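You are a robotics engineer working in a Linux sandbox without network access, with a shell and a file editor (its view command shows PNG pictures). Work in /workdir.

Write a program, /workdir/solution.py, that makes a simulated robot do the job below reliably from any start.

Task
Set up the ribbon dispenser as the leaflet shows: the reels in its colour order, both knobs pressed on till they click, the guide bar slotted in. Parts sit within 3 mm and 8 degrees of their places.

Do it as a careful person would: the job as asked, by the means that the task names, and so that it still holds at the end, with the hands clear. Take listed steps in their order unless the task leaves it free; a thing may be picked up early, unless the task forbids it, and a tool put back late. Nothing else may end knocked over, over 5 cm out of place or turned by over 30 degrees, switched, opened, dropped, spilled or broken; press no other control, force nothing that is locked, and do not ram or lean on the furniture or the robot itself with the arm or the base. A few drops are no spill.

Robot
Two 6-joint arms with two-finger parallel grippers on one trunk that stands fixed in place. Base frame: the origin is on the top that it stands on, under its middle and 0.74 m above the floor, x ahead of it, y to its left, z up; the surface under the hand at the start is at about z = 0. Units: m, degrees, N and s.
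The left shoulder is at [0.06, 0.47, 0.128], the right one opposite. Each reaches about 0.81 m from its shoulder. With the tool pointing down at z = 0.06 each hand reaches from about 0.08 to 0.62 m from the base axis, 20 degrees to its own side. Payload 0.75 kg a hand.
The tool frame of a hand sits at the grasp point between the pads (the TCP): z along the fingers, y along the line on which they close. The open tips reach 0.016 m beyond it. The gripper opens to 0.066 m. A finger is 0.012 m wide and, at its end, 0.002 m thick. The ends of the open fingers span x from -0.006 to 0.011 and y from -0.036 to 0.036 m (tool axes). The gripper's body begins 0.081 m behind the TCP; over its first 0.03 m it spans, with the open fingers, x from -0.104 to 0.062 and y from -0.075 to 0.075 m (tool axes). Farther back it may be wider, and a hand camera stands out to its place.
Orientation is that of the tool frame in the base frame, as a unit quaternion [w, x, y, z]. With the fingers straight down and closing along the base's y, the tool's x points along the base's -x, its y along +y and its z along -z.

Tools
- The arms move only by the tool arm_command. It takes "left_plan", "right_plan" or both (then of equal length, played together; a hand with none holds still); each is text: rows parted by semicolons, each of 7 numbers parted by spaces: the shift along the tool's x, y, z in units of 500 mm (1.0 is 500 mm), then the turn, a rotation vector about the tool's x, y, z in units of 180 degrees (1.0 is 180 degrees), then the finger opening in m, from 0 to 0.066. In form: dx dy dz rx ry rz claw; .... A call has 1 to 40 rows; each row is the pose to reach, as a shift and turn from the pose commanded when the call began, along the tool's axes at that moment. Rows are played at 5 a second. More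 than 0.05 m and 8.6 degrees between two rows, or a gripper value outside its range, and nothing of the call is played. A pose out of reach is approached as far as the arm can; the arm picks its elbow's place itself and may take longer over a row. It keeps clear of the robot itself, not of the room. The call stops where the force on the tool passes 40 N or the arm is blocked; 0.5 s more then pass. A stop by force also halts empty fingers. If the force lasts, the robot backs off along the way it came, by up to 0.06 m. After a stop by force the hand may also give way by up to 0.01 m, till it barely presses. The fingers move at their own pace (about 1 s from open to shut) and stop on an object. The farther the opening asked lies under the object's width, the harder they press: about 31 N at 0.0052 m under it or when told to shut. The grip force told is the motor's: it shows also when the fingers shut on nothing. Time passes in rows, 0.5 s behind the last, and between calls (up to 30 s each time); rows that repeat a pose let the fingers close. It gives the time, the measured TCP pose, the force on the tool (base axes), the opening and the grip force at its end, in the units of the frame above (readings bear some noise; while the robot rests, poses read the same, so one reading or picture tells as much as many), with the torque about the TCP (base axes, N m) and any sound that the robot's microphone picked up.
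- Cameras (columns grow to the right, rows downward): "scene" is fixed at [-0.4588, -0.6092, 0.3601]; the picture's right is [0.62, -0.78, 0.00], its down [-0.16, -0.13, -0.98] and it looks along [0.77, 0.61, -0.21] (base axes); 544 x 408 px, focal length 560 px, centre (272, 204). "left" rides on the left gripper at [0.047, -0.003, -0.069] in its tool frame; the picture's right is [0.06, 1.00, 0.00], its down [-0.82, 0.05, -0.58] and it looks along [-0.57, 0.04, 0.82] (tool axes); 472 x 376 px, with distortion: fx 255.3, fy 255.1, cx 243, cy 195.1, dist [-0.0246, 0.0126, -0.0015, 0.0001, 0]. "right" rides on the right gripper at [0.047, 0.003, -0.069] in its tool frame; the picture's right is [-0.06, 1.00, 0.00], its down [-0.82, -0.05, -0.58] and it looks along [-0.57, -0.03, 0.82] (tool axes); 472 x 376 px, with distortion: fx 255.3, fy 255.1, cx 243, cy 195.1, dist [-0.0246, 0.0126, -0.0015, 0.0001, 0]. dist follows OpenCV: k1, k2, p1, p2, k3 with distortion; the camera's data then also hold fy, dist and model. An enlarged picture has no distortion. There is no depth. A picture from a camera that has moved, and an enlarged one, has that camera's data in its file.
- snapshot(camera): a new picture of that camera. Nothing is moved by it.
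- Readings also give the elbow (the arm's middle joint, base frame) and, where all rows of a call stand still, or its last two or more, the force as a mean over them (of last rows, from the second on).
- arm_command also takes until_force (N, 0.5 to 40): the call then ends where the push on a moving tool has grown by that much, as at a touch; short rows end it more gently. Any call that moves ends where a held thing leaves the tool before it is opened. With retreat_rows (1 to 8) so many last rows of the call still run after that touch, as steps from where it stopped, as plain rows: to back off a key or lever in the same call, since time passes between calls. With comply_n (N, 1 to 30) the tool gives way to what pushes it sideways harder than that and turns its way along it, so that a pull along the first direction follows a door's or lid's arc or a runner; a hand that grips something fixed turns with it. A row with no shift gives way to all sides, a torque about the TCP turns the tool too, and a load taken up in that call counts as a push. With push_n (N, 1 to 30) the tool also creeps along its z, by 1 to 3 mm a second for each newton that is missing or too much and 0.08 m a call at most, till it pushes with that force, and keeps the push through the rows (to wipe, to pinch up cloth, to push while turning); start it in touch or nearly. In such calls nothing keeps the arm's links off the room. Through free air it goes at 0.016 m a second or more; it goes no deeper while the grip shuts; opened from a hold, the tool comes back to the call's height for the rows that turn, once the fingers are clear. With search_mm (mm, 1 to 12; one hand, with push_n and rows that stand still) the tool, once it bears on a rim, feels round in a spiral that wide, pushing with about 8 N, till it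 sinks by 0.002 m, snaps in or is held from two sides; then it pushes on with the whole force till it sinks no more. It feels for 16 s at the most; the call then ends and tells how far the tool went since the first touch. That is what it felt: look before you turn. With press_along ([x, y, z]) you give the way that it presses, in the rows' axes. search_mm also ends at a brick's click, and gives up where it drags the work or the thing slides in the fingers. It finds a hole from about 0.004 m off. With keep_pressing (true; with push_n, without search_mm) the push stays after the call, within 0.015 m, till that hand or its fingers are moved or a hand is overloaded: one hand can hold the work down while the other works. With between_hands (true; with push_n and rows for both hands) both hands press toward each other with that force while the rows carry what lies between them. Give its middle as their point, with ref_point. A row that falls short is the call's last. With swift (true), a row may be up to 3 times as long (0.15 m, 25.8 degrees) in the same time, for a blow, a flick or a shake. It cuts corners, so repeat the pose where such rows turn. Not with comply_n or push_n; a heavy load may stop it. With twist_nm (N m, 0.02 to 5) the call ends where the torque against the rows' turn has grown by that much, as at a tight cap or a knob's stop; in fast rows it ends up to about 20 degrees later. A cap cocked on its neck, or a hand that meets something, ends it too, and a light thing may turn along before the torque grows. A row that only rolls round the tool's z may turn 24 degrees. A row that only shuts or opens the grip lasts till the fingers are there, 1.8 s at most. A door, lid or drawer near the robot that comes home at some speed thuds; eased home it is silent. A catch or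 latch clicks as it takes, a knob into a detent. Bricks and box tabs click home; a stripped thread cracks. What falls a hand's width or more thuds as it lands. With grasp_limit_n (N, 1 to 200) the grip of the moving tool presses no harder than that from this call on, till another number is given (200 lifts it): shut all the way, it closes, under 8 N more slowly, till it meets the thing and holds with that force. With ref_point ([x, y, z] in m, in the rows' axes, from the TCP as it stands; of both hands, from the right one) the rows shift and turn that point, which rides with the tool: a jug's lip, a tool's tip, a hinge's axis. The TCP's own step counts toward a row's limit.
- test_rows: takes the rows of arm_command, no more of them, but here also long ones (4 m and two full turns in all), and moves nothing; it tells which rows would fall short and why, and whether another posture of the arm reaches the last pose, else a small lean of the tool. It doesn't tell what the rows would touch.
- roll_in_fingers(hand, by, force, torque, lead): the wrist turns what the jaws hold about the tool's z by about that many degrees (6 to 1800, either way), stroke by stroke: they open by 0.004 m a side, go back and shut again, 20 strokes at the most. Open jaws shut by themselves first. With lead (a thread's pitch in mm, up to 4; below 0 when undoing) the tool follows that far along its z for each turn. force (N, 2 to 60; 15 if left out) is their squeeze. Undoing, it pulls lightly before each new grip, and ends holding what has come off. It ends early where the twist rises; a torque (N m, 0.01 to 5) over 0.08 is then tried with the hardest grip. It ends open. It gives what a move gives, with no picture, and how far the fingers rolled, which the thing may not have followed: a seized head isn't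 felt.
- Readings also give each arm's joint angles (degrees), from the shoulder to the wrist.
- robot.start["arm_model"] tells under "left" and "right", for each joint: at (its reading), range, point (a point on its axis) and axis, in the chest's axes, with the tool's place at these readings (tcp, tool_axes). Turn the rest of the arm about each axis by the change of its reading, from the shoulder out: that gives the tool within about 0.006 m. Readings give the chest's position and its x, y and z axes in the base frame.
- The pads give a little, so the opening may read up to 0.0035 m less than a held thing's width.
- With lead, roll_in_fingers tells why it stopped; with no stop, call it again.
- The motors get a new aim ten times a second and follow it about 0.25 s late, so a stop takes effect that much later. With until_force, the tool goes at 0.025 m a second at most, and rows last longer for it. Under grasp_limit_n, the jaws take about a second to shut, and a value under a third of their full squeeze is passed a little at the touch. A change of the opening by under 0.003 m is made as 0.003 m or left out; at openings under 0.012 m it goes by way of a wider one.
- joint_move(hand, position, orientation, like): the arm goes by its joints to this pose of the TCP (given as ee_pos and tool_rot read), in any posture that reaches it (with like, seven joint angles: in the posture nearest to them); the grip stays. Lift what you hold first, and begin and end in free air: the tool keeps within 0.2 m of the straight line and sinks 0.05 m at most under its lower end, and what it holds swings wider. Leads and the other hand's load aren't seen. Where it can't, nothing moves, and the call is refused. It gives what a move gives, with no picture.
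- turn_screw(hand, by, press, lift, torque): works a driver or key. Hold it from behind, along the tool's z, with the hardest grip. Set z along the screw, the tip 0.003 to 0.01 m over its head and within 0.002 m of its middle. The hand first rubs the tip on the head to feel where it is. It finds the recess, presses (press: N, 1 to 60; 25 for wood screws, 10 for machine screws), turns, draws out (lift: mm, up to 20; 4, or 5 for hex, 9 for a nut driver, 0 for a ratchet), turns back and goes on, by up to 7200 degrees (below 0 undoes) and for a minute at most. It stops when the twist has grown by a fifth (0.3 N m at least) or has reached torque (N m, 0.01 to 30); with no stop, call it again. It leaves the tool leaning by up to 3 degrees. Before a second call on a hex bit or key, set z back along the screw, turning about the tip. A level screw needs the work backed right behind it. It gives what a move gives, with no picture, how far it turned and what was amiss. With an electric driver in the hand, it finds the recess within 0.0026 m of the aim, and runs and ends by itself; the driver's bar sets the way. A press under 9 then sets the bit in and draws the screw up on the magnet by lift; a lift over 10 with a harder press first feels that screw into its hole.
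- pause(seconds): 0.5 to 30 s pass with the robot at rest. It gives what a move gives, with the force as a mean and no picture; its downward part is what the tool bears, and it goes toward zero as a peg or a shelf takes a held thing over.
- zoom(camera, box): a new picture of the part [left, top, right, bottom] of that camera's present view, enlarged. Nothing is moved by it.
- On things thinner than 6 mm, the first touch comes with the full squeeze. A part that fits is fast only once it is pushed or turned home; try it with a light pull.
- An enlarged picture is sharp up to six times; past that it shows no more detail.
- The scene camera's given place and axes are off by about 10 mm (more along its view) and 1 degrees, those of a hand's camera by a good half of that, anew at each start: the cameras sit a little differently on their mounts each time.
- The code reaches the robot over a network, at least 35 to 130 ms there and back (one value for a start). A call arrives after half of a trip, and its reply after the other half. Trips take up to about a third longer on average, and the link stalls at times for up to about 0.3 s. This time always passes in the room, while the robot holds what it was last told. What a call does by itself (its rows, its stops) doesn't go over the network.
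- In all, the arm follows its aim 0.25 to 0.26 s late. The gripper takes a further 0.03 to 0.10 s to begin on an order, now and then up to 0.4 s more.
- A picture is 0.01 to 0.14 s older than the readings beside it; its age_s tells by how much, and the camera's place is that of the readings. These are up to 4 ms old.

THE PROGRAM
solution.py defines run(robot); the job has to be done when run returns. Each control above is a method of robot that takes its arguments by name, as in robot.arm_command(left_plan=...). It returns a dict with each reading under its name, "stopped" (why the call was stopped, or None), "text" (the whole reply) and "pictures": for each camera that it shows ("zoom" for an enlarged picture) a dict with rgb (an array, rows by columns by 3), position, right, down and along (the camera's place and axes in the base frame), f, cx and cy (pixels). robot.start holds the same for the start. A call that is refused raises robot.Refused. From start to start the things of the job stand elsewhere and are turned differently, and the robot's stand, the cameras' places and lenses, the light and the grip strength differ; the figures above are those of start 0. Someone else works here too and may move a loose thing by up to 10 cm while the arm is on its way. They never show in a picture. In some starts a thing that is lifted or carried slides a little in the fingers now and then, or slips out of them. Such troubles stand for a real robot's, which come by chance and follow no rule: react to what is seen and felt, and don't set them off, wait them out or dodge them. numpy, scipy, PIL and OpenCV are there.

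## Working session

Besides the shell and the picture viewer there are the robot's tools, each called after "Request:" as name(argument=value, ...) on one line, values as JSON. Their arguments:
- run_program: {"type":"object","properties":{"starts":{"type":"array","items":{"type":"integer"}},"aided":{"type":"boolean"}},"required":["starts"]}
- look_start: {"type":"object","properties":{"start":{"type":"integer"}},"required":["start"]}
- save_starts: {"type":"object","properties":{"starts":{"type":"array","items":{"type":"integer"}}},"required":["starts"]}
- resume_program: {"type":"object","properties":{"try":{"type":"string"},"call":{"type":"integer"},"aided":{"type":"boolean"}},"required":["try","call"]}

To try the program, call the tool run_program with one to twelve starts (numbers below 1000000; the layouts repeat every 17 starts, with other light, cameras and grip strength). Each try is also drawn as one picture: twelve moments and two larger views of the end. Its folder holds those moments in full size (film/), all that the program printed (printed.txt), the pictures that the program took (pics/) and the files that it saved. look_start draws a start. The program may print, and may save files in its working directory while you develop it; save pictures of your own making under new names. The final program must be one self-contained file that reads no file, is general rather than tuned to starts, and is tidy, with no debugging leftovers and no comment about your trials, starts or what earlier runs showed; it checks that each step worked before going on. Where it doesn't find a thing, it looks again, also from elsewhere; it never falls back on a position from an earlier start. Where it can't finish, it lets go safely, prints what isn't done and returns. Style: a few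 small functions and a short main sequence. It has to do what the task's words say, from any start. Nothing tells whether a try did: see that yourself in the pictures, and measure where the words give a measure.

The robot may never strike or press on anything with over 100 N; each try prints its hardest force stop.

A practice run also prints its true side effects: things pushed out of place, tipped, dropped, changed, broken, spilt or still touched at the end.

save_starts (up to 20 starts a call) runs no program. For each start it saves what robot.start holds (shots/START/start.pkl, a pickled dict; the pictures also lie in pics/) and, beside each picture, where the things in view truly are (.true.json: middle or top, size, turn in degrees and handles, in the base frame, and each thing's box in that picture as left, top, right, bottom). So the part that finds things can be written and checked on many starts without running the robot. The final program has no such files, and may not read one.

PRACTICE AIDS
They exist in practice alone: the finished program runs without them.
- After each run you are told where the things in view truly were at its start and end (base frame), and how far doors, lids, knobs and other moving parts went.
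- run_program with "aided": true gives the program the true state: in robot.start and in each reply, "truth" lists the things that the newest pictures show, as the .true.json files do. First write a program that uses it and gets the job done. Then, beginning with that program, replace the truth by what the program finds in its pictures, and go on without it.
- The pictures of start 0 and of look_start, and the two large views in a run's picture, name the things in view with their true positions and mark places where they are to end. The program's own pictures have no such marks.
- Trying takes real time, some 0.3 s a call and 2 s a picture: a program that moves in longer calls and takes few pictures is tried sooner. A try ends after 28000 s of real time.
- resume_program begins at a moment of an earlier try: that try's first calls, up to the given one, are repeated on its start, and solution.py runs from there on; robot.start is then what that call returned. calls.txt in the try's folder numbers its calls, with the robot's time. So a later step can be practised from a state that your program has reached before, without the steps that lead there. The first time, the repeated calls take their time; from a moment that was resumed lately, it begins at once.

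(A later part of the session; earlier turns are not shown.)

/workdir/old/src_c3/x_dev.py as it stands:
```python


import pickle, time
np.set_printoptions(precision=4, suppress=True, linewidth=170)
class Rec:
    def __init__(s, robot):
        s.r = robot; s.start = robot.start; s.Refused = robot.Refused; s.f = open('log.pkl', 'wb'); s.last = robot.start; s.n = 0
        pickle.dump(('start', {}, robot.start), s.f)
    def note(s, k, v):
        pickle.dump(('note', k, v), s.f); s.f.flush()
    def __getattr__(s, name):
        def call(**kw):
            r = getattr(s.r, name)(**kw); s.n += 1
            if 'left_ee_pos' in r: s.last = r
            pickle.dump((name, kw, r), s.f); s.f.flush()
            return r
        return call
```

```bash
cd /workdir && cat src/d_kin.py src/e_arm.py src/f_cell.py
```

```text
# ---------------------------------------------------------------- the arms' geometry

UPPER_ARM, FOREARM, HAND = np.array([0.05955, 0, 0.3]), 0.3, 0.1997
JOINT_AXES = (Z, Y, Y, X, Y, X)
LINKS = (0 * X, UPPER_ARM, FOREARM * X, 0 * X, 0 * X, HAND * X)
FLANGE = np.c_[-Z, Y, X]
LOWEST, HIGHEST = np.radians([[-165, -95, -58, -120, 18, -170], [165, 64, 80, 120, 122, 170]])


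def chain(shoulder, q):
    """Tool pose, joint places and joint axes at the joint angles q."""
    R, place, places, axes = np.eye(3), shoulder, [], []
    for angle, axis, link in zip(q, JOINT_AXES, LINKS):
        places.append(place)
        axes.append(R @ axis)
        R = R @ turn(axis * angle)
        place = place + R @ link
    return pose(place, R @ FLANGE), np.array(places), np.array(axes)


def joints_for(shoulder, T):
    """Joint angles, elbow up, that put the tool at T or stretch toward it."""
    x, y, z = T[:3, 3] - HAND * T[:3, 2] - shoulder
    upper, span = np.linalg.norm(UPPER_ARM), np.sqrt(x * x + y * y + z * z)
    bend = np.arccos(np.clip((span ** 2 - upper ** 2 - FOREARM ** 2) / (2 * upper * FOREARM), -1, 1))
    rise = np.arcsin(z / span) + np.arctan2(FOREARM * np.sin(bend), upper + FOREARM * np.cos(bend))
    waist, lean = np.arctan2(y, x), np.arctan2(UPPER_ARM[2], UPPER_ARM[0]) - rise
    W = (turn(Z * waist) @ turn(Y * (bend - rise))).T @ T[:3, :3] @ FLANGE.T
    return np.array([waist, lean, bend - rise - lean, np.arctan2(W[1, 0], -W[2, 0]),
                     np.arccos(np.clip(W[0, 0], -1, 1)), np.arctan2(W[0, 1], W[0, 2])])


def jacobian(q):
    T, places, axes = chain(np.zeros(3), q)
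    return np.vstack([np.cross(axes, T[:3, 3] - places).T, axes.T])


def own_load(q):
    """Torque of the arm's weight on each joint, in N m."""
    T, places, axes = chain(np.zeros(3), q)
    lumps = ((1, 7.8, 0.69 * places[2]), (2, 7.2, 0.42 * places[2] + 0.58 * places[3]),
             (5, 8.0, places[3] + 0.085 * T[:3, 2]))
    return sum((np.arange(6) <= last) * (np.cross(at - places, -weight * Z) * axes).sum(1) for last, weight, at in lumps)


# ---------------------------------------------------------------- driving an arm

OPEN = 0.066
SAG = np.radians([0.5, 0.162, 0.16, 0.7, 0.5, 0])
FLEX = np.radians([0, -0.02, 0, -0.3, -0.3, 0])
FRICTION, FRICTION_BY_LOAD = np.radians([[0.32, 0.21, 0.25, 0.12, 0.1, 0.3], [0, 0.07, 0.07, 0, 0, 0]])


class Arm:
    """One soft arm. Its angles and poses are the true ones: the readings with the errors found for them."""

    def __init__(self, robot, side, things):
        self.robot, self.side, self.things = robot, side, things
        self.shoulder = np.add(robot.start['chest position'], robot.start['arm_model'][side]['point'][1])
        self.errors, self.leads, self.gains = np.zeros(6), np.zeros((3, 6)), np.ones(3)
        self.heading, self.push, self.claw, self.held, self.in_hand = np.zeros(6, int), 0 * X, OPEN, None, None
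        self.note(robot.start)
        picture = robot.start['pictures'][side]
        mount = inv(chain(self.shoulder, self.read)[0]) @ camera_of(picture)
        roots = Thing('fingers', fingers(self.width, 29, 39, grown=0.2), T=inv(mount))
        views, tips = [View(picture, mount, [roots])], Thing('fingers', fingers(self.width, 0, 38), black)
        _, T = best_of(fit(views, tips, pose(off), spread(5, 0.5)) for off in product((-0.005, 0.005), repeat=3))
        self.mount = inv(fit(views, tips, pose(T[:3, 3]), spread(1, 0.5))[1]) @ mount
        self.first_mount, self.aim, self.clicks = self.mount, self.read, 0

    def note(self, reply):
        R = Rotation.from_quat(np.roll(reply[self.side + '_tool_rot'], -1)).as_matrix()
        self.read = joints_for(self.shoulder, pose(reply[self.side + '_ee_pos'], R))
        self.width = reply[self.side + '_gripper_width']

    def true(self, read):
        return read + self.errors + FLEX * own_load(read)

    @property
    def q(self):
        return self.true(self.read)

    @property
    def tool(self):
        return chain(self.shoulder, self.q)[0]

    def take_over(self):
        """Give the arm a known aim, a little above where it is."""
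        aim = np.clip(self.read + np.radians([0, -4, 0, 0, 2, 0]), LOWEST, HIGHEST)
        T = chain(self.shoulder, aim)[0]
        quaternion = np.roll(Rotation.from_matrix(T[:3, :3]).as_quat(), 1)
        self.note(self.robot.joint_move(hand=self.side, position=T[:3, 3].tolist(), orientation=quaternion.tolist()))
        self.aim = aim

    def aims(self, path):
        """What to command so that the joints follow the path in spite of their sag and friction."""
        here, aims = self.q, []
        for q in path:
            load, moving = own_load(q) - self.push @ jacobian(q)[:3], np.abs(q - here) > 0.05 * DEG
            self.heading = np.where(moving, np.sign(q - here), self.heading if aims else 0).astype(int)
            here = np.where(moving, q, here)
            lead = self.heading * (FRICTION + FRICTION_BY_LOAD * np.abs(load)) + self.leads[self.heading, range(6)]
            aims.append(np.clip(q - self.errors - (SAG + FLEX) * load + lead, LOWEST - 2 * DEG, HIGHEST + 2 * DEG))
        return aims

    def plan(self, aims):
        start = inv(chain(self.shoulder, self.aim)[0])
        steps = [start @ chain(self.shoulder, aim)[0] for aim in aims]
        rows = [(*step[:3, 3] / 0.5, *rotvec(step[:3, :3]) / np.pi, self.claw) for step in steps]
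        return '; '.join(' '.join(f'{number:.6f}' for number in row) for row in rows)

    def line(self, T, pace=0.012):
        """Joint angles along the straight way to the pose T."""
        start = self.tool
        step = gap(start, T)
        count = int(max(length(step[:3]) / pace, length(step[3:]) / (4 * DEG))) + 1
        return [joints_for(self.shoulder, nudged(start, step * (i + 1) / count)) for i in range(count)]

    def reach(self, T, within=np.inf, pace=0.012):
        """Go straight to the pose T. Where that misses by more than so many mm, come again with a run-up."""
        path = self.line(T, pace)
        run_up = joints_for(self.shoulder, nudged(T, 0.008 * unit((self.tool - T)[:3, 3])))
        for _ in range(4):
            play({self: path})
            miss = length((self.tool - T)[:3, 3]) / MM
            if miss > within + 8:
                raise Trouble(f'something is in the way of the {self.side} hand')
            if within < np.inf:
                self.leads[self.heading, range(6)] += 0.4 * (path[-1] - self.q) * np.abs(self.heading)
                self.leads = np.clip(self.leads, -0.5 * DEG, 0.5 * DEG)
                log('    miss', ((self.tool - T)[:3, 3] / MM).round(1), self.heading)  # dev
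            if miss < within:
                break
            path = [run_up, run_up, (run_up + path[-1]) / 2, path[-1]]

    def grip(self, opening):
        self.claw = opening
        command({self: [self.aim] * 2})

    def look(self):
        picture = self.robot.snapshot(camera=self.side)['pictures'][self.side]
        if self.held:
            self.held.pose = self.tool @ self.in_hand
        masks = [Thing('finger', [mask], T=inv(self.mount) @ pose(side * self.width / 2 * Y))
                 for side, mask in FINGER_MASKS.items()]
        view = View(picture, self.tool @ self.mount, masks, self.things, self.gains)
        view.arm, view.read = self, self.read
        return view

    def zoom(self, view, point, radius):
        """The present view of what lies around a point, enlarged if that is small in it."""
        half = view.focal[0] * radius / length(point - view.eye)
        if half > 90:
            return view
        middle = np.clip(view.project(point), half, view.size - half)
        reply = self.robot.zoom(camera=self.side, box=np.r_[middle - half, middle + half].astype(int).tolist())
        return View(reply['pictures']['zoom'], view.camera, view.masks, self.things, self.gains)

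    def balls(self, q, opening=None):
        """Balls (x, y, z, radius) that cover the hand and the forearm at the joint angles q."""
        T, places, _ = chain(self.shoulder, q)
        apart = np.outer(np.sign(FINGER_BALLS[:, 1]), [0, (opening or self.width) / 2, 0, 0])
        hand = np.vstack([FINGER_BALLS + apart, HAND_BALLS])
        forearm = np.linspace([*places[2], 0.048], [*places[3], 0.042], 7)
        return np.vstack([np.c_[apply(T, hand[:, :3]), hand[:, 3]], forearm])


def rows_needed(a, b):
    """How many rows the way between two sets of joint angles takes at the least."""
    step = gap(chain(0 * X, a)[0], chain(0 * X, b)[0])
    return max(length(step[:3]) / 0.048, length(step[3:]) / (8.3 * DEG))


def play(paths):
    """Move each arm along its path of joint angles, all in step."""
    arms, count = list(paths), max(map(len, paths.values())) + 1
    rows = [np.array([arm.aim for arm in arms])]
    for row in np.stack([arm.aims(path + path[-1:] * (count - len(path))) for arm, path in paths.items()], 1):
        rows += list(np.linspace(rows[-1], row, int(max(map(rows_needed, rows[-1], row))) + 2)[1:])
    for first in range(1, len(rows), 20):
        command(dict(zip(arms, np.stack(rows[first:first + 20], 1))))


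def command(batch):
    first = next(iter(batch))
    reply = first.robot.arm_command(**{arm.side + '_plan': arm.plan(aims) for arm, aims in batch.items()})
    first.clicks += str(reply.get('heard')).count('snap')
    for arm, aims in batch.items():
        arm.note(reply)
        arm.aim = arm.read if reply['stopped'] else aims[-1]
    if reply['stopped']:
        raise Trouble(reply['stopped'])


# ---------------------------------------------------------------- getting about

DOWN = np.diag([-1.0, 1, -1])
SIGHT = 17 * DEG


class Cell:
    """The two arms and all that is known to stand around them."""

    def __init__(self, robot):
        self.walls, self.stand = Thing('walls', WALLS, T=pose((0.7, 0.58, 0))), Thing('stand', STAND, wood)
        self.leaflet = Thing('leaflet', LEAFLET, wood, [LEAFLET_HULL])
        self.table = Thing('table', TABLE, T=pose())
        self.unseen = Thing('unseen space', [box((420, 700), (-290, 390), (0, 270))], T=pose())
        pitches, rolls = range(-90, 90, 10), range(0, 360, 10)
        self.reels = [Part(name + ' reel', REEL, tone, REEL_HULL, [(2, 9), pitches, [0]], rolls, (0, 180))
                      for name, tone in COLOURS.items()]
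        self.knobs = [Part('knob', KNOB, brown, KNOB[0], [[10], pitches, [0]], rolls, [0]) for _ in range(2)]
        self.bar = Part('guide bar', BAR, brown, BAR[0], [[15], range(-40, 50, 10), range(-60, 61, 30)], (0, 180), (0, 180))
        self.things = [self.table, Thing('trunk', TRUNK, T=pose()), self.walls, self.leaflet,
                       *self.parts, self.stand, self.unseen]
        self.arms = [Arm(robot, side, self.things) for side in ('left', 'right')]

    @property
    def parts(self):
        return [*self.reels, *self.knobs, self.bar]

    def other(self, arm):
        return self.arms[arm is self.arms[0]]

    def short_of_seat(self, part, distance):
        """The pose at which a part has so many mm still to go."""
        return self.stand.pose @ nudged(part.seat, -part.way * distance * MM)

    def seat_poses(self, part):
        """Where a part belongs, and where it is offered up before it goes there."""
        return [self.short_of_seat(part, distance) for distance in (0, part.depth + 10)]

    def off_seat(self, part):
        """How far a part is from its seat at its worse end: mm still to go, and mm aside."""
        seen = inv(self.stand.pose) @ part.pose
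        ends = part.balls[[0, -1], :3]
        miss = (apply(part.seat, ends) - apply(seen, ends * np.sign(seen[0, 0] * part.seat[0, 0]))) / MM
        return max(miss @ part.way, key=abs), length(np.cross(miss, part.way)).max()

    def engaged(self, part):
        """Whether a part is on the rod or in the slots."""
        left, aside = (0, np.inf) if part.pose is None or part.seat is None else self.off_seat(part)
        return aside < 4 and -8 < left < part.depth - 4

    def seated(self, part, margin=1.0):
        return self.engaged(part) and abs(self.off_seat(part)[0]) < part.slack + margin

    def shift_stand(self, T):
        """Note a new pose of the stand, and of all that it carries."""
        for part in self.parts:
            if self.engaged(part) and all(part is not arm.held for arm in self.arms):
                part.pose = T @ np.linalg.solve(self.stand.pose, part.pose)
        self.stand.pose = T

    def clearance(self, balls, but=()):
        return min(thing.clearance(balls) for thing in self.things if thing.pose is not None and thing not in but)

    def room_at(self, arm, T, but=()):
        """How far the hand stays from everything at the pose T; -inf if the arm cannot get there."""
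        q, slack = ease(arm, T)
        return self.clearance(arm.balls(q), but) if slack > 0 else -np.inf


def ease(arm, T):
    """The joint angles for a pose, and how many degrees the tightest joint has left (below 0: out of reach)."""
    q = joints_for(arm.shoulder, T)
    return q, np.minimum(q - arm.errors - LOWEST, HIGHEST - q + arm.errors).min() / DEG


def apart(balls, others):
    return (length(balls[:, None, :3] - others[:, :3]) - balls[:, 3:] - others[:, 3]).min()


def paced(corners):
    """Joint angles a row apart along the corners, slowing at the end."""
    fine = np.vstack([np.linspace(a, b, int(np.abs(b - a).max() / (6 * DEG)) + 2) for a, b in zip(corners, corners[1:])])
    run = np.r_[0, np.cumsum([rows_needed(a, b) for a, b in zip(fine, fine[1:])])] / 0.85
    marks = np.r_[np.linspace(0, max(run[-1] - 0.3, 0), int(run[-1] + 0.7) + 1)[1:], run[-1]]
    return list(np.stack([np.interp(marks, run, angles) for angles in fine.T], 1))


def route(cell, arm, goal):
    """A path to the joint angles goal that keeps the arm and its load clear, raised and drawn in as needed."""
    def raised(q, height, inward=0.0):
        T = chain(arm.shoulder, q)[0]
        shift = max(height - T[2, 3], 0) * Z + inward * unit((arm.shoulder - T[:3, 3]) * [1, 1, 0])
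        return np.clip(joints_for(arm.shoulder, nudged(T, shift)), LOWEST, HIGHEST)

    def room_at(q):
        balls = arm.balls(q)
        if arm.held:
            load = apply(chain(arm.shoulder, q)[0] @ arm.in_hand, arm.held.balls[:, :3])
            balls = np.vstack([balls, np.c_[load, arm.held.balls[:, 3]]])
        return min(cell.clearance(balls, [arm.held]), apart(balls, others))

    start, others, tried = arm.q, cell.other(arm).balls(cell.other(arm).q), []
    first, last = room_at(start), room_at(goal)
    for inward, height in product((0, 0.12), (0, 0.16, 0.22, 0.28, 0.34)):
        middle = raised((start + goal) / 2, height, inward)
        path = paced([start, raised(start, height), middle, raised(goal, height), goal])
        away = 0.004 * np.arange(len(path)) - 0.002
        wanted = np.minimum(0.02, np.minimum(first + away, last + away[::-1]))
        tried.append((min(room_at(q) - least for q, least in zip(path, wanted)), path))
        if tried[-1][0] >= 0:
            break
    spare, path = best_of(tried)
    if spare < -0.012:
        raise Trouble(f'no clear way for the {arm.side} arm')
    return path


def travel(cell, goals):
    paths = {arm: route(cell, arm, joints_for(arm.shoulder, T)) for arm, T in goals.items()}
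    play(paths)
    for arm, path in paths.items():
        if np.abs(arm.aim + SAG * own_load(arm.q) - arm.read).max() > 1.8 * DEG:
            log('RESYNC', arm.side, ((arm.aim + SAG * own_load(arm.q) - arm.read) / DEG).round(1))  # dev
            arm.take_over()
            play({arm: path[-1:]})


def mirrored(arm, x, y, z, yaw, pitch):
    """A pose given for the left hand, as it is for this arm."""
    side = np.sign(arm.shoulder[1])
    return pose((x, side * y, z), turn(Z * side * yaw * DEG) @ DOWN @ turn(Y * pitch * DEG))


def park(cell, *arms):
    goals = {arm: mirrored(arm, 0.28, 0.36, 0.32, -45, 0) for arm in arms}
    goals = {arm: T for arm, T in goals.items() if length(gap(arm.tool, T)[:3]) > 0.03}
    if goals:
        travel(cell, goals)


def viewpoint(arm, point, distance, yaw, lean, sway=0):
    """The pose from which the camera sees a point above the fingers. Angles are in degrees from the arm's plane."""
    x, y, _ = point - arm.shoulder
    R = turn(Z * np.arctan2(y, x)) @ turn(np.array([sway, -lean, 0]) * DEG) @ turn(Z * yaw * DEG) @ DOWN
    tilted = R @ turn(Y * SIGHT)
    return pose(point - distance * R[:, 2] - tilted @ arm.mount[:3, 3], tilted)
```

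```bash
cd /workdir && cat src/g_see.py
```

```text
# ---------------------------------------------------------------- finding things

CELL = 0.004
GROUND = np.stack(np.meshgrid(np.arange(-0.1, 0.76, CELL), np.arange(-0.68, 0.72, CELL), 0, indexing='ij'), -1)[:, :, 0]


def overhead(views, thing, height):
    """A map of a thing's colour on a level, as the mean of all the views that show each place."""
    points = GROUND + height * Z
    tones = np.array([sample(view.tone(thing.tone), view.project(points)) for view in views])
    some, plan = tones.max(0) > 0.3, np.zeros(points.shape[:2], np.float32)
    weights = np.array([view.shows(points[some], thing) * (view.eye[2] / length(points[some] - view.eye)) ** 4
                        for view in views])
    plan[some] = (weights * tones[:, some]).sum(0) / (weights.sum(0) + 0.2)
    return plan


def rectangles(plan, size, count, rim=0.016):
    """The poses, best first, at which a rectangle of that size stands out most from its rim on a map."""
    span = int((length(np.array(size)) / 2 + rim) / CELL) + 1
    x, y = np.mgrid[-span:span + 1, -span:span + 1] * CELL
    yaws, scores = np.radians(np.arange(0, 180, 4)), []
    for yaw in yaws:
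        out = np.maximum(np.abs(x * np.cos(yaw) + y * np.sin(yaw)) - size[0] / 2,
                         np.abs(y * np.cos(yaw) - x * np.sin(yaw)) - size[1] / 2)
        inside, around = out <= 0, (out > 0) & (out < rim)
        scores.append(cv2.filter2D(plan, -1, inside / inside.sum() - around / around.sum(), borderType=cv2.BORDER_CONSTANT))
    score, which = np.max(scores, 0), np.argmax(scores, 0)
    for _ in range(count):
        at = np.unravel_index(score.argmax(), score.shape)
        yield pose(GROUND[at], turn(Z * yaws[which[at]]))
        score[length(GROUND - GROUND[at]) < 0.03] = -1


def swung(view, T, angle):
    """Likely nudges of a thing at T, as it appears when the wrist is off by about that many degrees."""
    nudges = spread(4, angle)
    nudges[:3, 3:] = np.cross(nudges[3:, 3:].T, T[:3, 3] - apply(view.camera @ inv(view.arm.mount), -HAND * Z)).T
    return nudges


def search_stand(views, stand, tilt):
    plan = overhead(views, stand, 0.02) * (length(GROUND - [0.28, 0.05, 0]) < 0.3)
    guesses = [T @ pose(R=turn(Z * flip)) for T in rectangles(plan, (0.228, 0.122), 4) for flip in (0, np.pi)]
    return best_of(fit(views, stand, T, spread((6, 6, 3 * tilt), (tilt, tilt, 2))) for T in guesses)


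def sighting(view, thing, T):
    """Where a thing's edge points lie in a picture: the points in its own frame, their pixels and their normals."""
    points, normals, _ = outline(view, thing, T, 50)
    return view, thing, apply(inv(T), points), view.project(points), normals


def sight_stand(cell):
    """Look at the stand from several sides with each hand."""
    sightings = []
    for arm in cell.arms:
        park(cell, cell.other(arm))
        guess, before = pose((0.28, 0.05, 0)), len(sightings)
        for yaw, lean, sway in ((0, 15, 0), (-65, 30, -15), (-130, 10, 15), (0, 38, 0), (130, 25, -15), (65, 10, 20)):
            poses = (viewpoint(arm, apply(guess, 0.04 * Z), 0.36 / np.cos(np.hypot(more, sway) * DEG), yaw, more, sway)
                     for more in range(lean, 60, 5))
            for spot in [T for T in poses if cell.room_at(arm, T) > 0.02][:1]:
                travel(cell, {arm: spot})
                view = arm.look()
                quality, T = fit([view], cell.stand, guess, swung(view, guess, 2.5))
                if quality < 0.55:
                    quality, T = search_stand([view], cell.stand, 3)
                quality, T = fit([view], cell.stand, T, spread(4, 1.5))
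                if quality > 0.5:
                    guess = T
                    sightings.append(sighting(view, cell.stand, T))
        if len(sightings) < before + 3:
            raise Trouble(f'the {arm.side} camera did not see the stand often enough')
    cell.stand.pose = guess
    return sightings


def calibrate(cell, sightings):
    """Find the errors of the joints' readings and the cameras' mounts with which all sightings agree."""
    def misses(x):
        for arm, (errors, shift) in zip(cell.arms, x[:24].reshape(2, 2, 6)):
            arm.errors, arm.mount = errors, nudged(pose(), shift) @ arm.first_mount
        for thing, (*place, yaw) in zip(things, x[24:].reshape(-1, 3)):
            thing.pose = pose((*place, 0), turn(Z * yaw))
        found = [x[:24] / likely]
        for view, thing, points, pixels, normals in sightings:
            relocate(view)
            found.append(((view.project(apply(thing.pose, points)) - pixels) * normals).sum(1) / 2)
        return np.concatenate(found)

    things = list({thing: 0 for _, thing, *_ in sightings})
    likely = np.tile(np.r_[[2 * DEG] * 6, np.diag(spread(0.6, 0.4))], 2)
    start = [np.r_[arm.errors, np.zeros(6)] for arm in cell.arms]
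    start += [(*thing.pose[:2, 3], np.arctan2(thing.pose[1, 0], thing.pose[0, 0])) for thing in things]
    result = least_squares(misses, np.concatenate(start), loss='soft_l1', x_scale=0.01, ftol=1e-4)
    log('calibration', len(sightings), result.fun[24:].std().round(2))  # dev
    if np.mean(np.abs(misses(result.x)) > 2) > 0.1:
        raise Trouble('the sightings do not agree')


def relocate(view):
    view.camera = chain(view.arm.shoulder, view.arm.true(view.read))[0] @ view.arm.mount


def balance(arm, views):
    """Set a camera's colour gains so that the commonest colour, the table's, comes out as its bluish grey."""
    points, views = GROUND[::3, ::3].reshape(-1, 3), [view for view in views if view.arm is arm]
    logs = np.log(5 + np.vstack([sample(view.rgb, view.project(points)[None])[0, view.shows(points)] for view in views]))
    counts = cv2.GaussianBlur(np.histogram2d(*(logs[:, ::2] - logs[:, 1:2]).T, 100, [(-0.5, 0.5)] * 2)[0], (0, 0), 1.5)
    red, blue = np.array(np.unravel_index(counts.argmax(), counts.shape)) / 100 - 0.495
    gains = np.exp([-0.07 - red, 0, 0.04 - blue], dtype=np.float32)
    arm.gains = arm.gains * gains
    for view in views:
        view.rgb *= gains


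def find_board(cell, arm, views):
    """Add the board on an arm's side to the cell. Returns sightings of it."""
    board, own = Thing('board', BOARD, wood, BOARD + RAILS), [view for view in views if view.arm is arm]
    guesses = rectangles(np.minimum(overhead(own, board, 0.015), 0.7) ** 2, (0.27, 0.22), 4)
    quality, T = best_of(fit(own, board, T, spread((10, 10, 2), (0.5, 0.5, 2))) for T in guesses)
    if quality < 0.25:
        return []
    board.pose = T
    cell.things.append(board)
    fits = [fit([view], board, T, swung(view, T, 1)) for view in views]
    return [sighting(view, board, seen) for view, (quality, seen) in zip(views, fits) if quality > 0.6]


def find_leaflet(views, leaflet):
    guesses = [pose((x, y, 0)) for x in np.arange(0.38, 0.6, 0.04) for y in np.arange(-0.08, 0.2, 0.08)]
    _, T = best_of(fit(views, leaflet, T, spread((20, 25, 2), (0.3, 0.3, 3))) for T in guesses)
    return best_of(fit(views, leaflet, nudged(T, np.r_[off, 0]), spread(5, 0.5))
                   for off in product((-0.01, 0.01), repeat=2))


def find_walls(views, leaflet):
    """The corner of the room: the leaflet stands at the back wall, and the table's colour ends at the left one."""
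    wide = (overhead(views, Thing('table', TABLE, bluish), 0) > 0.4).sum(0) > 25
    return pose((leaflet.pose[0, 3] + 0.21, GROUND[0, wide, 1].max(initial=0.58), 0))


def read_order(view, leaflet, reels):
    """The reels from left to right as the leaflet's picture from above has them, its guide bar being in front."""
    _, T = fit([view], leaflet, leaflet.pose, spread(3, 0.5))
    page = np.stack(np.meshgrid(0, np.arange(-110, -206, -1), np.arange(30, 100), indexing='ij'), -1)[0] * MM
    points = apply(T @ PAGE, page)
    plans = [sample(view.tone(reel.tone), view.project(points)) * view.shows(points, leaflet) for reel in reels]
    rows = np.array([cv2.GaussianBlur(plan, (0, 0), 3).max(1) for plan in plans])
    if rows.max(1).min() > 0.3 and np.diff(np.sort(rows.argmax(1))).min() > 5:
        return [reels[i] for i in np.argsort(rows.argmax(1))]


def blobs(views, part, size, count):
    """Places, best first, where a patch of a part's colour and about that size stands out."""
    heights = (0.013, 0.028, 0.043, ROD_Z * MM)
    plans = [overhead(views, part, height) for height in heights]
    scores = np.array([cv2.GaussianBlur(plan, (0, 0), 0.3 * size / CELL) - 0.7 * cv2.GaussianBlur(plan, (0, 0), size / CELL)
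                       for plan in plans])
    for _ in range(count):
        level, *at = np.unravel_index(scores.argmax(), scores.shape)
        if scores.max() > 0.1:
            yield GROUND[*at] + heights[level] * Z
        scores[:, length(GROUND - GROUND[*at]) < 0.6 * size] = 0


def filled(views, part, T):
    """How much of a part's outline at the pose T is filled with its colour."""
    points = apply(T, np.vstack([part.hulls[0].points * share for share in (0.2, 0.4, 0.6, 0.8)]))
    tones = [sample(view.tone(part.tone), view.project(points)[None])[0, view.shows(points, part)] for view in views]
    return np.concatenate(tones).sum() / (sum(map(len, tones)) + 3)


def weigh(views, part, guess, nudges):
    """Fit a part in the nearest views. Returns how well its edges and its colour agree with them, and its pose."""
    views = [view for view in views if view.shows(apply(guess, part.hulls[0].points), part).any()]
    views = sorted(views, key=lambda view: length(view.eye - guess[:3, 3]))[:4]
    quality, T = fit(views, part, guess, nudges)
    if part.round:
        T = T @ pose(R=turn(-X * rotvec(guess[:3, :3].T @ T[:3, :3])))
    return quality and quality * filled(views, part, T), T


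def pointing(place, yaw, rise):
    return pose(place, turn(Z * yaw * DEG) @ turn(Y * -rise * DEG))


def search(views, part):
    """Look for a part everywhere, however it lies."""
    if part.solids is BAR:
        lying = product(((0.028, 0), (0.013, 0), (0.02, 90), (0.003, 90)))
        guesses = [pose(height * Z) @ T @ pose(R=turn(X * roll * DEG)) for (height, roll), in lying
                   for T in rectangles(overhead(views, part, height), (0.2, 0.016), 1)]
        return best_of(weigh(views, part, T, spread(6, 2)) for T in guesses)
    axes = [(yaw, 0) for yaw in range(0, 180, 30)] + [(yaw, 50) for yaw in range(0, 360, 60)] + [(0, 90)]
    found = []
    for place in blobs(views, part, 1.5 * part.radius, 4):
        _, T = best_of(weigh(views, part, pointing(place, *axis), spread(5, 12)) for axis in axes)
        found.append(weigh(views, part, T, spread(2, 5)))
        if found[-1][0] > 0.35:
            break
    return best_of(found)


SURVEY = ((0.42, 0.38, 0.31, 0, 12), (0.26, 0.25, 0.32, 0, 15), (0.33, 0.2, 0.32, -90, 8),
          (0.38, 0.35, 0.32, -90, 14), (0.36, 0.46, 0.32, -90, 16))
SECOND_SURVEY = ((0.46, 0.44, 0.3, -45, 10), (0.42, 0.3, 0.32, 30, -10), (0.27, 0.14, 0.3, -30, 10),
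                 (0.2, 0.16, 0.3, -120, 0), (0.27, 0.36, 0.3, -150, 10))


def look_around(cell, spots):
    views = []
    park(cell, *cell.arms)
    for spot in spots:
        travel(cell, {arm: mirrored(arm, *spot) for arm in cell.arms})
        views += [arm.look() for arm in cell.arms]
    return views


def follow(views, part):
    """Find a part again near where it was. Returns whether it is there."""
    quality, T = (0, None) if part.pose is None else weigh(views, part, part.pose, spread(6, 4))
    if quality > 0.35:
        part.pose = T
    return quality > 0.35


def find_parts(views, parts):
    """Note where the parts are, with no pose for those that the views do not show."""
    lost = [part for part in parts if not follow(views, part)]
    for part in lost:
        part.pose = None
    for part in lost:
        quality, T = search(views, part)
        log('found', part.name, '%.2f' % quality, T is not None and T[:3, [3, 0]].T.ravel())  # dev
        part.pose = T if quality > 0.2 else None


def see_stand(cell, view, slack):
    quality, T = fit([view], cell.stand, cell.stand.pose, spread(slack, slack / 3))
    log('  stand', '%.2f' % quality, (gap(cell.stand.pose, T) / U6).round(1), show=[(cell.stand, T)])  # dev
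    if quality < 0.25:
        raise Trouble('the stand is not where it was')
    cell.shift_stand(T)


def get_bearings(cell):
    """Calibrate the arms and the cameras, and find everything on the table."""
    sightings = sight_stand(cell)
    calibrate(cell, sightings)
    views = look_around(cell, SURVEY)
    for arm in cell.arms:
        balance(arm, views)
    calibrate(cell, sightings + [seen for arm in cell.arms for seen in find_board(cell, arm, views)])
    quality, cell.leaflet.pose = find_leaflet(views, cell.leaflet)
    if quality < 0.2:
        raise Trouble('the leaflet was not found')
    cell.walls.pose, cell.unseen.pose = find_walls(views, cell.leaflet), None
    find_parts(views, [*cell.reels, cell.bar, *cell.knobs])


def looks_at(cell, point, distance, angles, arms=None):
    """Views of a point at each (yaw, lean, sway) that an arm can take up, the nearest arm first."""
    for yaw, lean, sway in angles:
        for arm in arms or sorted(cell.arms, key=lambda arm: length(arm.shoulder - point)):
            spot = viewpoint(arm, point, distance, yaw, lean, sway)
            if cell.room_at(arm, spot, [arm.held]) > 0.015:
                park(cell, cell.other(arm))
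                travel(cell, {arm: spot})
                yield arm.look()
                break


def locate(cell, part):
    """Look at a loose part and its neighbours from close by, as they may have rolled or been moved."""
    views = []
    for view in looks_at(cell, part.pose[:3, 3], 0.27, [(0, 15, 0), (-60, 0, -20), (60, 0, 20), (0, 40, 0), (0, -20, 0)]):
        views.append(view)
        if part in [loose for loose in cell.parts if not cell.engaged(loose) and follow([view], loose)]:
            return
    find_parts(views, [part])
    if part.pose is None:
        raise Trouble(f'the {part.name} is gone from where it was')


def inspect(cell):
    """Measure from above and before the stand how far each part on it is from its seat."""
    def angles(arm):
        x, y, _ = middle - arm.shoulder
        x, y, _ = cell.stand.pose[:3, 1] @ turn(Z * np.arctan2(y, x))
        return [(np.arctan2(y, x) / DEG + yaw, lean * x, lean * y) for lean in (30, 15, 0) for yaw in (0, 180)]

    middle = apply(cell.stand.pose, 0.06 * Z)
    arms = sorted(cell.arms, key=lambda arm: length(arm.tool[:3, 3] - middle))
    view = next((view for arm in arms for view in looks_at(cell, middle, 0.25, angles(arm), [arm])), None)
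    if view is None:
        raise Trouble('no camera gets above the stand')
    see_stand(cell, view, 3)
    for part in filter(cell.engaged, cell.parts):
        nudges = np.c_[spread(0.7, 0.5), np.r_[cell.stand.pose[:3, :3] @ part.way * 2 * MM, 0 * X]]
        quality, T = weigh([view], part, cell.short_of_seat(part, cell.off_seat(part)[0]), nudges)
        part.pose = T if quality > 0.15 else None
        log('  inspect', part.name, '%.2f' % quality, T is part.pose and np.round(cell.off_seat(part), 1), show=[(part, T)])  # dev


def examine(cell, knob):
    """Make out from close by which way a knob's hole faces."""
    place, axes = knob.pose[:3, 3], [(yaw, 0) for yaw in range(0, 360, 30)] + [(0, 90), (0, -90)]
    for view in looks_at(cell, place, 0.19, [(0, 40, 0), (0, -25, 0), (90, 0, 35), (-90, 0, -35), (0, 10, 0)]):
        views = [view.arm.zoom(view, place, 0.03)]
        _, T = best_of(weigh(views, knob, pointing(place, *axis), spread(4, 10)) for axis in axes)
        ends = [weigh(views, knob, T @ pose(R=turn(Z * flip)), spread(1, 3)) for flip in (0, np.pi)]
        log('  examine', [round(e[0], 2) for e in ends], best_of(ends)[1][:3, 0], show=[(knob, best_of(ends)[1])])  # dev
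        if best_of(ends)[0] > 0.35 and abs(ends[0][0] - ends[1][0]) > 0.08:
            knob.pose = best_of(ends)[1]
            return
    raise Trouble('the hole of the knob was not found')


def read_leaflet(cell):
    """Give each part its seat on the stand, the reels in the leaflet's order."""
    def on_rod(part, end, x, slack):
        part.seat = pose(np.array([end * x, ROD_Y, ROD_Z]) * MM, turn(Z * np.pi * (end > 0)))
        part.way, part.depth, part.slack = -end * X, ROD_END + 11.2 - x, slack

    picture = apply(cell.leaflet.pose @ PAGE, (0, -0.155, 0.06))
    views = looks_at(cell, picture, 0.3, [(-40, 40, -20), (-40, 30, 0), (0, 45, -30), (0, 20, 0)])
    order = next(filter(None, (read_order(view, cell.leaflet, cell.reels) for view in views)), None)
    if order is None:
        raise Trouble('the leaflet could not be read')
    for end, reels, knob in zip((-1, 1), (order[2::-1], order[3:]), cell.knobs):
        on_rod(knob, end, KNOB_X, 3)
        for rank, reel in enumerate(reels):
            on_rod(reel, end, REEL_PITCH * (rank + 1), 0.9)
    cell.bar.seat = pose(np.array([0, SLOT_Y, SLOT_FLOOR + 13]) * MM)
    cell.bar.way, cell.bar.depth, cell.bar.slack = -Z, SLOT_TOP - SLOT_FLOOR, 2
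    cell.reels.sort(key=lambda reel: abs(reel.seat[0, 3]))


def look_again(cell, spots):
    """Look over the whole table for the stand and the loose parts."""
    views, T = look_around(cell, spots), cell.stand.pose
    level = pointing(T[:3, 3] * [1, 1, 0], np.arctan2(T[1, 0], T[0, 0]) / DEG, 0)
    cell.shift_stand(best_of([fit(views, cell.stand, level, spread((6, 6, 1), (0.3, 0.3, 2))),
                              search_stand(views, cell.stand, 0.3)])[1])
    inspect(cell)
    find_parts(views, [part for part in (*cell.reels, cell.bar, *cell.knobs) if not cell.engaged(part)])
```

```bash
cd /workdir && cat src/h_plan.py src/j_main.py src/x_dev.py
```

```text
# ---------------------------------------------------------------- choosing grips

def backed(T, distance):
    """The tool pose T drawn back, half way between straight up and along the fingers."""
    return nudged(T, unit(Z - T[:3, 2]) * distance)


def tightness(cell, arm, part, angles):
    """A cost that grows as the hand comes near other things at any of these joint angles."""
    balls = np.vstack([arm.balls(q, part.opening) for q in angles] + [arm.balls(angles[0], part.width)])
    balls[balls[:, 3] > 0.014, 3] += 0.008
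    rooms = np.array([thing.clearance(balls) for thing in cell.things if thing.pose is not None and thing is not part])
    return (np.maximum(7 - rooms / MM, 0) ** 2).sum() / 16


def best_turn(cell, arm, part, hold, poses, limit):
    """The least cost at which an arm holds a part so at all these poses, and the turn of the part that it takes."""
    options, best = [], (limit, None)
    for turned in part.turns[(poses[0] @ part.turns @ inv(hold))[:, 2, 2] < -0.45]:
        tools = [T @ turned @ inv(hold) for T in poses]
        cost = (np.arccos(min(-tools[0][2, 2], 1)) / (45 * DEG)) ** 2
        if cost < limit:
            angles, slacks = zip(*(ease(arm, T) for T in tools + [backed(tools[-1], far) for far in (0.015, 0.035, 0.06)]))
            if min(slacks) > 0:
                strain = max(3 * ramp(-q[2] / DEG, 10, 58) ** 2 + (q[5] / 4) ** 2 for q in angles)
                options.append((cost + strain + max(1.5 - min(slacks) / 8, 0) ** 2, turned, angles))
    for cost, turned, angles in sorted(options, key=lambda option: option[0]):
        if cost < best[0]:
            best = min(best, (cost + tightness(cell, arm, part, angles), turned), key=lambda option: option[0])
    return best


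def grips(cell, part, poses, choices=None, limit=15):
    """(cost, arm, hold, turn) for each way to hold a part at these poses, best first. choices are earlier such grips."""
    if choices is None:
        choices = [((np.arccos(abs(hold[0, 0])) / (50 * DEG)) ** 2 + length(hold[:3, 3]) / 0.04, arm, hold, None)
                   for arm in cell.arms for hold in part.holds]
    found = []
    for cost, arm, hold, _ in choices:
        if cost < limit and length(poses[0][:3, 3] - arm.shoulder) < 0.78:
            more, turned = best_turn(cell, arm, part, hold, poses, limit - cost)
            found += [(cost + more, arm, hold, turned)] * (turned is not None)
    return sorted(found, key=lambda grip: grip[0])


def pressing_holds(cell):
    """For each knob an arm and the knob's pose before its closed fingertips, with room between the hands."""
    def ways(knob):
        T = cell.short_of_seat(knob, 0)
        return [(cost, arm, hold @ inv(turned), arm.balls(joints_for(arm.shoulder, T @ turned @ inv(hold))))
                for cost, arm, hold, turned in grips(cell, knob, [T, cell.short_of_seat(knob, 10)], choices)]

    choices = [((45 - lean) / 20, arm, pointing((tip * MM, 0, 0.016), yaw, lean) @ pose(0.0114 * X), None)
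               for arm in cell.arms for tip, yaw in ((8.2, 0), (-2, 180)) for lean in range(20, 50, 5)]
    for a, b in sorted(product(*map(ways, cell.knobs)), key=lambda pair: pair[0][0] + pair[1][0]):
        if a[1] is not b[1] and apart(a[3], b[3]) > 0.04:
            log('press', a[0], b[0], a[2][:3, 0], b[2][:3, 0])  # dev
            return a[1:3], b[1:3]
    raise Trouble('the two knobs cannot be pressed at once')


def resting_places(cell, part):
    """(cost, pose) for the ways in which a part can stand or lie on the table with room around it."""
    stances = [turn(Z * yaw * DEG) for yaw in range(0, 360 // part.flips, 30)] + [turn(Y * np.pi / 2)] * (part in cell.reels)
    for x, y, R in product(np.arange(0.1, 0.55, 0.04), np.arange(-0.44, 0.45, 0.04), stances):
        T = pose((x, y, -(part.hulls[0].points @ R[2]).min()), R)
        room = cell.clearance(np.c_[apply(T, part.balls[:, :3]), part.balls[:, 3]], [cell.table, part])
        if room > 0.018:
            yield 1.5 * ramp(room, 0.06, 0.018) + length(T[:3, 3] - cell.stand.pose[:3, 3]), T


def choose_move(cell, part):
    """The arm, hold and turn with which to take a part, and where to set it down if it needs a second grip."""
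    takes, gives = grips(cell, part, [part.pose]), grips(cell, part, cell.seat_poses(part))
    if not takes or not gives:
        raise Trouble(f'no grip on the {part.name}')
    best, chosen, stop = 28, None, None
    for direct in grips(cell, part, cell.seat_poses(part), takes)[:1]:
        best, chosen = direct[0] - 1, direct
    for cost, T in sorted(resting_places(cell, part), key=lambda place: place[0]) if best > takes[0][0] else []:
        for put in grips(cell, part, [T], takes[:10], best - cost - gives[0][0])[:1]:
            retake = min([10] + [grip[0] for grip in grips(cell, part, [T], gives[:8], best - cost - put[0])])
            if cost + put[0] + retake < best:
                best, chosen, stop = cost + put[0] + retake, put, T
    if chosen is None:
        raise Trouble(f'no way to move the {part.name}')
    log('move', part.name, chosen[1].side, 'cost %.1f' % best, 'pitch %.0f' % (np.arctan2(chosen[2][0, 2], chosen[2][0, 0]) / DEG), stop is not None and stop[:3, 3])  # dev
    return *next(take[1:] for take in takes if take[1] is chosen[1] and take[2] is chosen[2]), stop


# ---------------------------------------------------------------- the job

def put_aside(cell, arm):
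    """Set the held part down on a free spot of the table."""
    part = arm.held
    if cell.off_seat(part)[1] < 6:
        bring(cell, arm, part.depth + 10)
    arm.reach(nudged(arm.tool, 0.03 * Z))
    for _, T in sorted(resting_places(cell, part), key=lambda place: place[0] + 3 * length((place[1] - arm.tool)[:3, 3])):
        if best_turn(cell, arm, part, arm.in_hand, [T], 6)[1] is not None:
            return set_down(cell, arm, T)


def free_hands(cell):
    """Leave what the hands hold where it is safe, draw them back and park them."""
    for arm in cell.arms:
        arm.push = 0 * X
        with suppress(Trouble):
            if arm.held and arm.width > arm.held.width / 3 and not cell.engaged(arm.held):
                put_aside(cell, arm)
        with suppress(Trouble):
            arm.held = None
            arm.grip(min(arm.width + 0.012, OPEN))
            if arm.tool[2, 3] < 0.2:
                arm.reach(backed(arm.tool, 0.06))
    for arm in cell.arms:
        with suppress(Trouble, arm.robot.Refused):
            arm.claw = OPEN
            arm.take_over()
            park(cell, arm)


def assemble(cell):
    """Do the leaflet's steps in their order, passing over those that are done."""
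    for reel in cell.reels * 2:
        place(cell, reel)
    share_knobs(cell)
    for knob in cell.knobs:
        place(cell, knob)
    if not clicked(cell):
        press_knobs(cell)
        save(cell)  # dev
    place(cell, cell.bar)


def undone(cell):
    return [f'the {part.name} is not in its place' for part in cell.parts if not cell.seated(part, 1.5)] \
        + ['the knobs have not both clicked'] * (not clicked(cell))


def run(robot):
    cell = begin(robot)  # dev: cell = Cell(robot)
    for attempt in range(12):
        try:
            free_hands(cell)
            if cell.bar.seat is None:
                get_bearings(cell)
                read_leaflet(cell)
                save(cell)  # dev
            elif attempt:  # dev: else:
                look_again(cell, SURVEY + SECOND_SURVEY * any(part.pose is None for part in cell.parts))
            assemble(cell)
        except (Trouble, robot.Refused) as trouble:
            log('TROUBLE', trouble)  # dev
            print('Trying again:', trouble)
        if not undone(cell):
            break
    free_hands(cell)
    print('Not done: ' + '; '.join(undone(cell)) if undone(cell) else 'The dispenser is set up.')


import pickle, time, traceback
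np.set_printoptions(precision=3, suppress=True, linewidth=170)
U6 = np.r_[[MM] * 3, [DEG] * 3]
class Rec:
    it = None
    def __init__(s, robot):
        s.r = robot; s.start = robot.start; s.Refused = robot.Refused; s.f = open('log.pkl', 'wb'); s.last = robot.start; s.n = 0; s.np = len(robot.start.get('pictures', {})) - 1
        s.t = open('log.txt', 'w'); Rec.it = s
        pickle.dump(('start', {}, robot.start), s.f)
    def note(s, k, v):
        pickle.dump(('note', k, v), s.f); s.f.flush()
    def __getattr__(s, name):
        def call(**kw):
            r = getattr(s.r, name)(**kw); s.n += 1; s.np += len(r.get('pictures', {}))
            if 'left_ee_pos' in r: s.last = r
            pickle.dump((name, kw, r), s.f); s.f.flush()
            for line in r['text'].splitlines():
                if any(w in line.lower() for w in ('sound', 'click', 'thud', 'heard')): log('  SOUND', line[:200])
            return r
        return call
def log(*a, show=None):
    s = Rec.it; print('%4.0fs c%d p%d' % (s.last['time_s'], s.n, s.np), *a, file=s.t, flush=True)
    if show: s.note('show', (s.np, [(t.name, T) for t, T in show]))
_look = Arm.look
def look(self, *a, **k):
    v = _look(self, *a, **k); Rec.it.note('view', (Rec.it.np, dict(camera=v.camera, gains=self.gains, masks=[m.pose for m in v.masks], tool=self.tool, things=[(t.name, t.pose) for t in self.things])))
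    return v
Arm.look = look
def save(cell):
    Rec.it.note('cell', (Rec.it.n, dict(arms=[{k: v for k, v in vars(a).items() if k not in ('robot', 'things', 'held')} for a in cell.arms],
        things=[{k: v for k, v in vars(t).items() if k in ('name', 'pose', 'seat', 'way', 'depth', 'slack')} for t in cell.things])))
    log('SAVE')
def restore(robot):
    import base64, zlib
    d = pickle.loads(zlib.decompress(base64.b64decode(STATE)))
    def init(self, robot, side, things):
        vars(self).update(d['arms'][side == 'right'], robot=robot, things=things, held=None)
    Arm.__init__ = init; cell = Cell(robot)
    cell.things += [Thing('board', BOARD, wood, BOARD + RAILS) for t in d['things'] if t['name'] == 'board']
    for t, v in zip(cell.things, d['things']): vars(t).update(v)
    cell.reels.sort(key=lambda reel: abs(reel.seat[0, 3]))
    return cell
def begin(robot):
    robot = Rec(robot)
    if 'STATE' in globals(): return restore(robot)
    return Cell(robot)
```

```bash
cd /workdir && cat src/i_do.py
```

```text
# ---------------------------------------------------------------- handling parts

def grasp(cell, arm, part, hold, turned):
    """Close in on a part by eye and grip it."""
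    arm.claw = OPEN
    travel(cell, {arm: backed(part.pose @ turned @ inv(hold), 0.06)})
    for distance, slack in ((0.028, 6), (0, 2)):
        view = arm.zoom(arm.look(), part.pose[:3, 3], part.radius + 3 * slack * MM)
        quality, T = weigh([view], part, part.pose, spread(slack, slack))
        log('  see', '%.2f' % quality, (gap(part.pose, T) / U6).round(1), show=[(part, T)])  # dev
        if quality < 0.22 or length(gap(part.pose, T)[:3]) > 2.5 * slack * MM:
            raise Trouble(f'the {part.name} is not where it was')
        part.pose, arm.claw = T, OPEN if distance else part.opening
        arm.reach(backed(T @ turned @ inv(hold), distance), within=4 if distance else 2)
    arm.grip(0)
    log('  grip', arm.width, (gap(T @ turned @ inv(hold), arm.tool) / U6).round(1))  # dev
    if abs(arm.width + 0.002 - part.width) > 0.003 + part.width / 10:
        raise Trouble(f'the grip on the {part.name} failed')
    arm.held, arm.in_hand = part, hold @ inv(turned)


def take(cell, arm, part, hold, turned):
    grasp(cell, arm, part, hold, turned)
    arm.reach(nudged(arm.tool, 0.05 * Z))
    check_hold(arm)


def check_hold(arm):
    """See how the held part now sits in the fingers. Returns the view."""
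    view, part = arm.look(), arm.held
    views = [arm.zoom(view, part.pose[:3, 3], part.radius + 0.008)]
    still = weigh(views, part, part.pose, spread(0.1, 0.1))[0] + 0.06, part.pose
    quality, T = best_of([still, weigh(views, part, part.pose, spread(2, 4))])
    if quality < 0.4:
        guesses = [arm.tool @ nudged(arm.in_hand, np.r_[0 * X, Y * pitch * DEG]) for pitch in (-20, 0, 20)]
        quality, T = best_of([(quality, T)] + [weigh(views, part, guess, spread(4, 8)) for guess in guesses])
    log('  hold', '%.2f' % quality, (gap(arm.in_hand, inv(arm.tool) @ T) / U6).round(1), show=[(part, T)])  # dev
    if quality < 0.2:
        raise Trouble(f'the {part.name} does not sit in the fingers')
    part.pose, arm.in_hand = T, inv(arm.tool) @ T
    return view


def let_go(arm):
    part, arm.held = arm.held, None
    part.pose = arm.tool @ arm.in_hand
    arm.grip(part.opening)
    arm.reach(backed(arm.tool, 0.06))


def carry(cell, arm, poses):
    """Bring the held part over the last of its poses, turned so that it can go to them all."""
    _, turned = best_turn(cell, arm, arm.held, arm.in_hand, poses, 30)
    if turned is None:
        raise Trouble(f'the {arm.held.name} cannot be brought there as it is held')
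    arm.in_hand = arm.in_hand @ inv(turned)
    travel(cell, {arm: backed(poses[-1] @ inv(arm.in_hand), 0.06)})


def set_down(cell, arm, T):
    carry(cell, arm, [T])
    check_hold(arm)
    arm.reach(nudged(T, 0.005 * Z) @ inv(arm.in_hand), within=1.5)
    arm.reach(nudged(arm.tool, ((T - arm.tool @ arm.in_hand)[2, 3] - 0.0005) * Z))
    let_go(arm)


def fetch(cell, part):
    """Get a part into a hand that can fit it, by way of the table if it needs a new grip. Returns the arm."""
    for _ in range(4):
        locate(cell, part)
        if part in cell.knobs:
            examine(cell, part)
        arm, hold, turned, stop = choose_move(cell, part)
        park(cell, cell.other(arm))
        take(cell, arm, part, hold, turned)
        if stop is None:
            return arm
        set_down(cell, arm, stop)
    raise Trouble(f'no good grip on the {part.name}')


# ---------------------------------------------------------------- fitting parts

def watch(cell, arm, slack=1.5):
    """See the held part and the stand in one picture. Returns how far the part is from its seat."""
    see_stand(cell, check_hold(arm), slack)
    log('  off', np.round(cell.off_seat(arm.held), 1))  # dev
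    return cell.off_seat(arm.held)


def bring(cell, arm, distance, **how):
    """Move the held part to where it has so many mm still to go."""
    arm.reach(cell.short_of_seat(arm.held, distance) @ inv(arm.in_hand), **how)


def line_up(cell, arm):
    """Bring the held part just short of its first touch, in line with its way in."""
    for within in (1.1, 1.1, 1.3, 1.3, 1.6, 1.6, 2, 2):
        bring(cell, arm, arm.held.depth + 14)
        watch(cell, arm)
        for ahead in (8, 2.5):
            bring(cell, arm, arm.held.depth + ahead, within=5)
        if watch(cell, arm, 1)[1] < within:
            return
    raise Trouble(f'the {arm.held.name} could not be lined up')


def engage(cell, arm):
    """Ease the held part onto the rod or into the slots, starting afresh where it sticks."""
    carry(cell, arm, cell.seat_poses(arm.held))
    watch(cell, arm, 3)
    for _ in range(4):
        line_up(cell, arm)
        for push in (7, 10):
            bring(cell, arm, arm.held.depth - push, pace=0.003)
            left, aside = watch(cell, arm)
            if cell.engaged(arm.held):
                return
            if aside > 1.5:
                break
    raise Trouble(f'the {arm.held.name} did not go in')


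def slide_home(cell, arm):
    """Slide the held part on to its seat, making up for what friction holds back."""
    left, extra = watch(cell, arm)[0], 0
    for _ in range(10):
        if abs(left) < arm.held.slack:
            return
        goal = max(left - 30, 4) if left > 9 else 0
        bring(cell, arm, goal - extra, pace=0.006)
        left = watch(cell, arm)[0]
        extra = np.clip(extra + 0.6 * (left - goal), -3, 4)


def place(cell, part):
    """Put a part into its seat, unless it is there."""
    for _ in range(3):
        if cell.seated(part):
            return
        if part.pose is None:
            raise Trouble(f'the {part.name} has not been found')
        if cell.engaged(part):
            _, arm, hold, turned = grips(cell, part, [part.pose, cell.short_of_seat(part, 0)], limit=30)[0]
            park(cell, cell.other(arm))
            grasp(cell, arm, part, hold, turned)
        else:
            arm = fetch(cell, part)
            engage(cell, arm)
        slide_home(cell, arm)
        let_go(arm)
        inspect(cell)
        save(cell)  # dev
    if not cell.seated(part):
        raise Trouble(f'the {part.name} does not stay in its seat')


def share_knobs(cell):
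    """The knobs are alike, so give each end of the rod the one that is nearer to it."""
    def distance(knobs):
        return sum(length((cell.short_of_seat(knob, 0) - other.pose)[:3, 3]) ** 0.5
                   for knob, other in zip(cell.knobs, knobs) if other.pose is not None)

    a, b = cell.knobs
    if distance([b, a]) < distance([a, b]):
        a.pose, b.pose = b.pose, a.pose


def clicked(cell):
    return sum(arm.clicks for arm in cell.arms) >= len(cell.knobs)


def press_knobs(cell):
    """Press the knobs against each other with the fingertips, harder and harder, till both have clicked."""
    def tools(distance):
        return {arm: cell.short_of_seat(knob, distance) @ inv(hold) for knob, (arm, hold) in zip(cell.knobs, holds)}

    def press(force, distance=0):
        for knob, (arm, _) in zip(cell.knobs, holds):
            arm.push = force * cell.stand.pose[:3, :3] @ knob.way
        play({arm: arm.line(T, 0.004) for arm, T in tools(distance).items()})
        log('F', force, *[(gap(T, arm.tool) / U6).round(1) for arm, T in tools(0).items()], Rec.it.last['left_force'], Rec.it.last['right_force'])  # dev

    holds = pressing_holds(cell)
    park(cell, *cell.arms)
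    for arm, T in tools(10).items():
        arm.claw = 0
        travel(cell, {arm: backed(T, 0.06)})
        arm.reach(T, within=4)
    for force in range(0, 40, 3):
        press(force)
        if clicked(cell):
            break
    for force in (force + 3, force / 2, 0):
        press(force)
    press(0, 10)
    for arm in cell.arms:
        arm.reach(backed(arm.tool, 0.06))
        arm.claw = OPEN
    if not clicked(cell):
        raise Trouble('the knobs did not both click')
```

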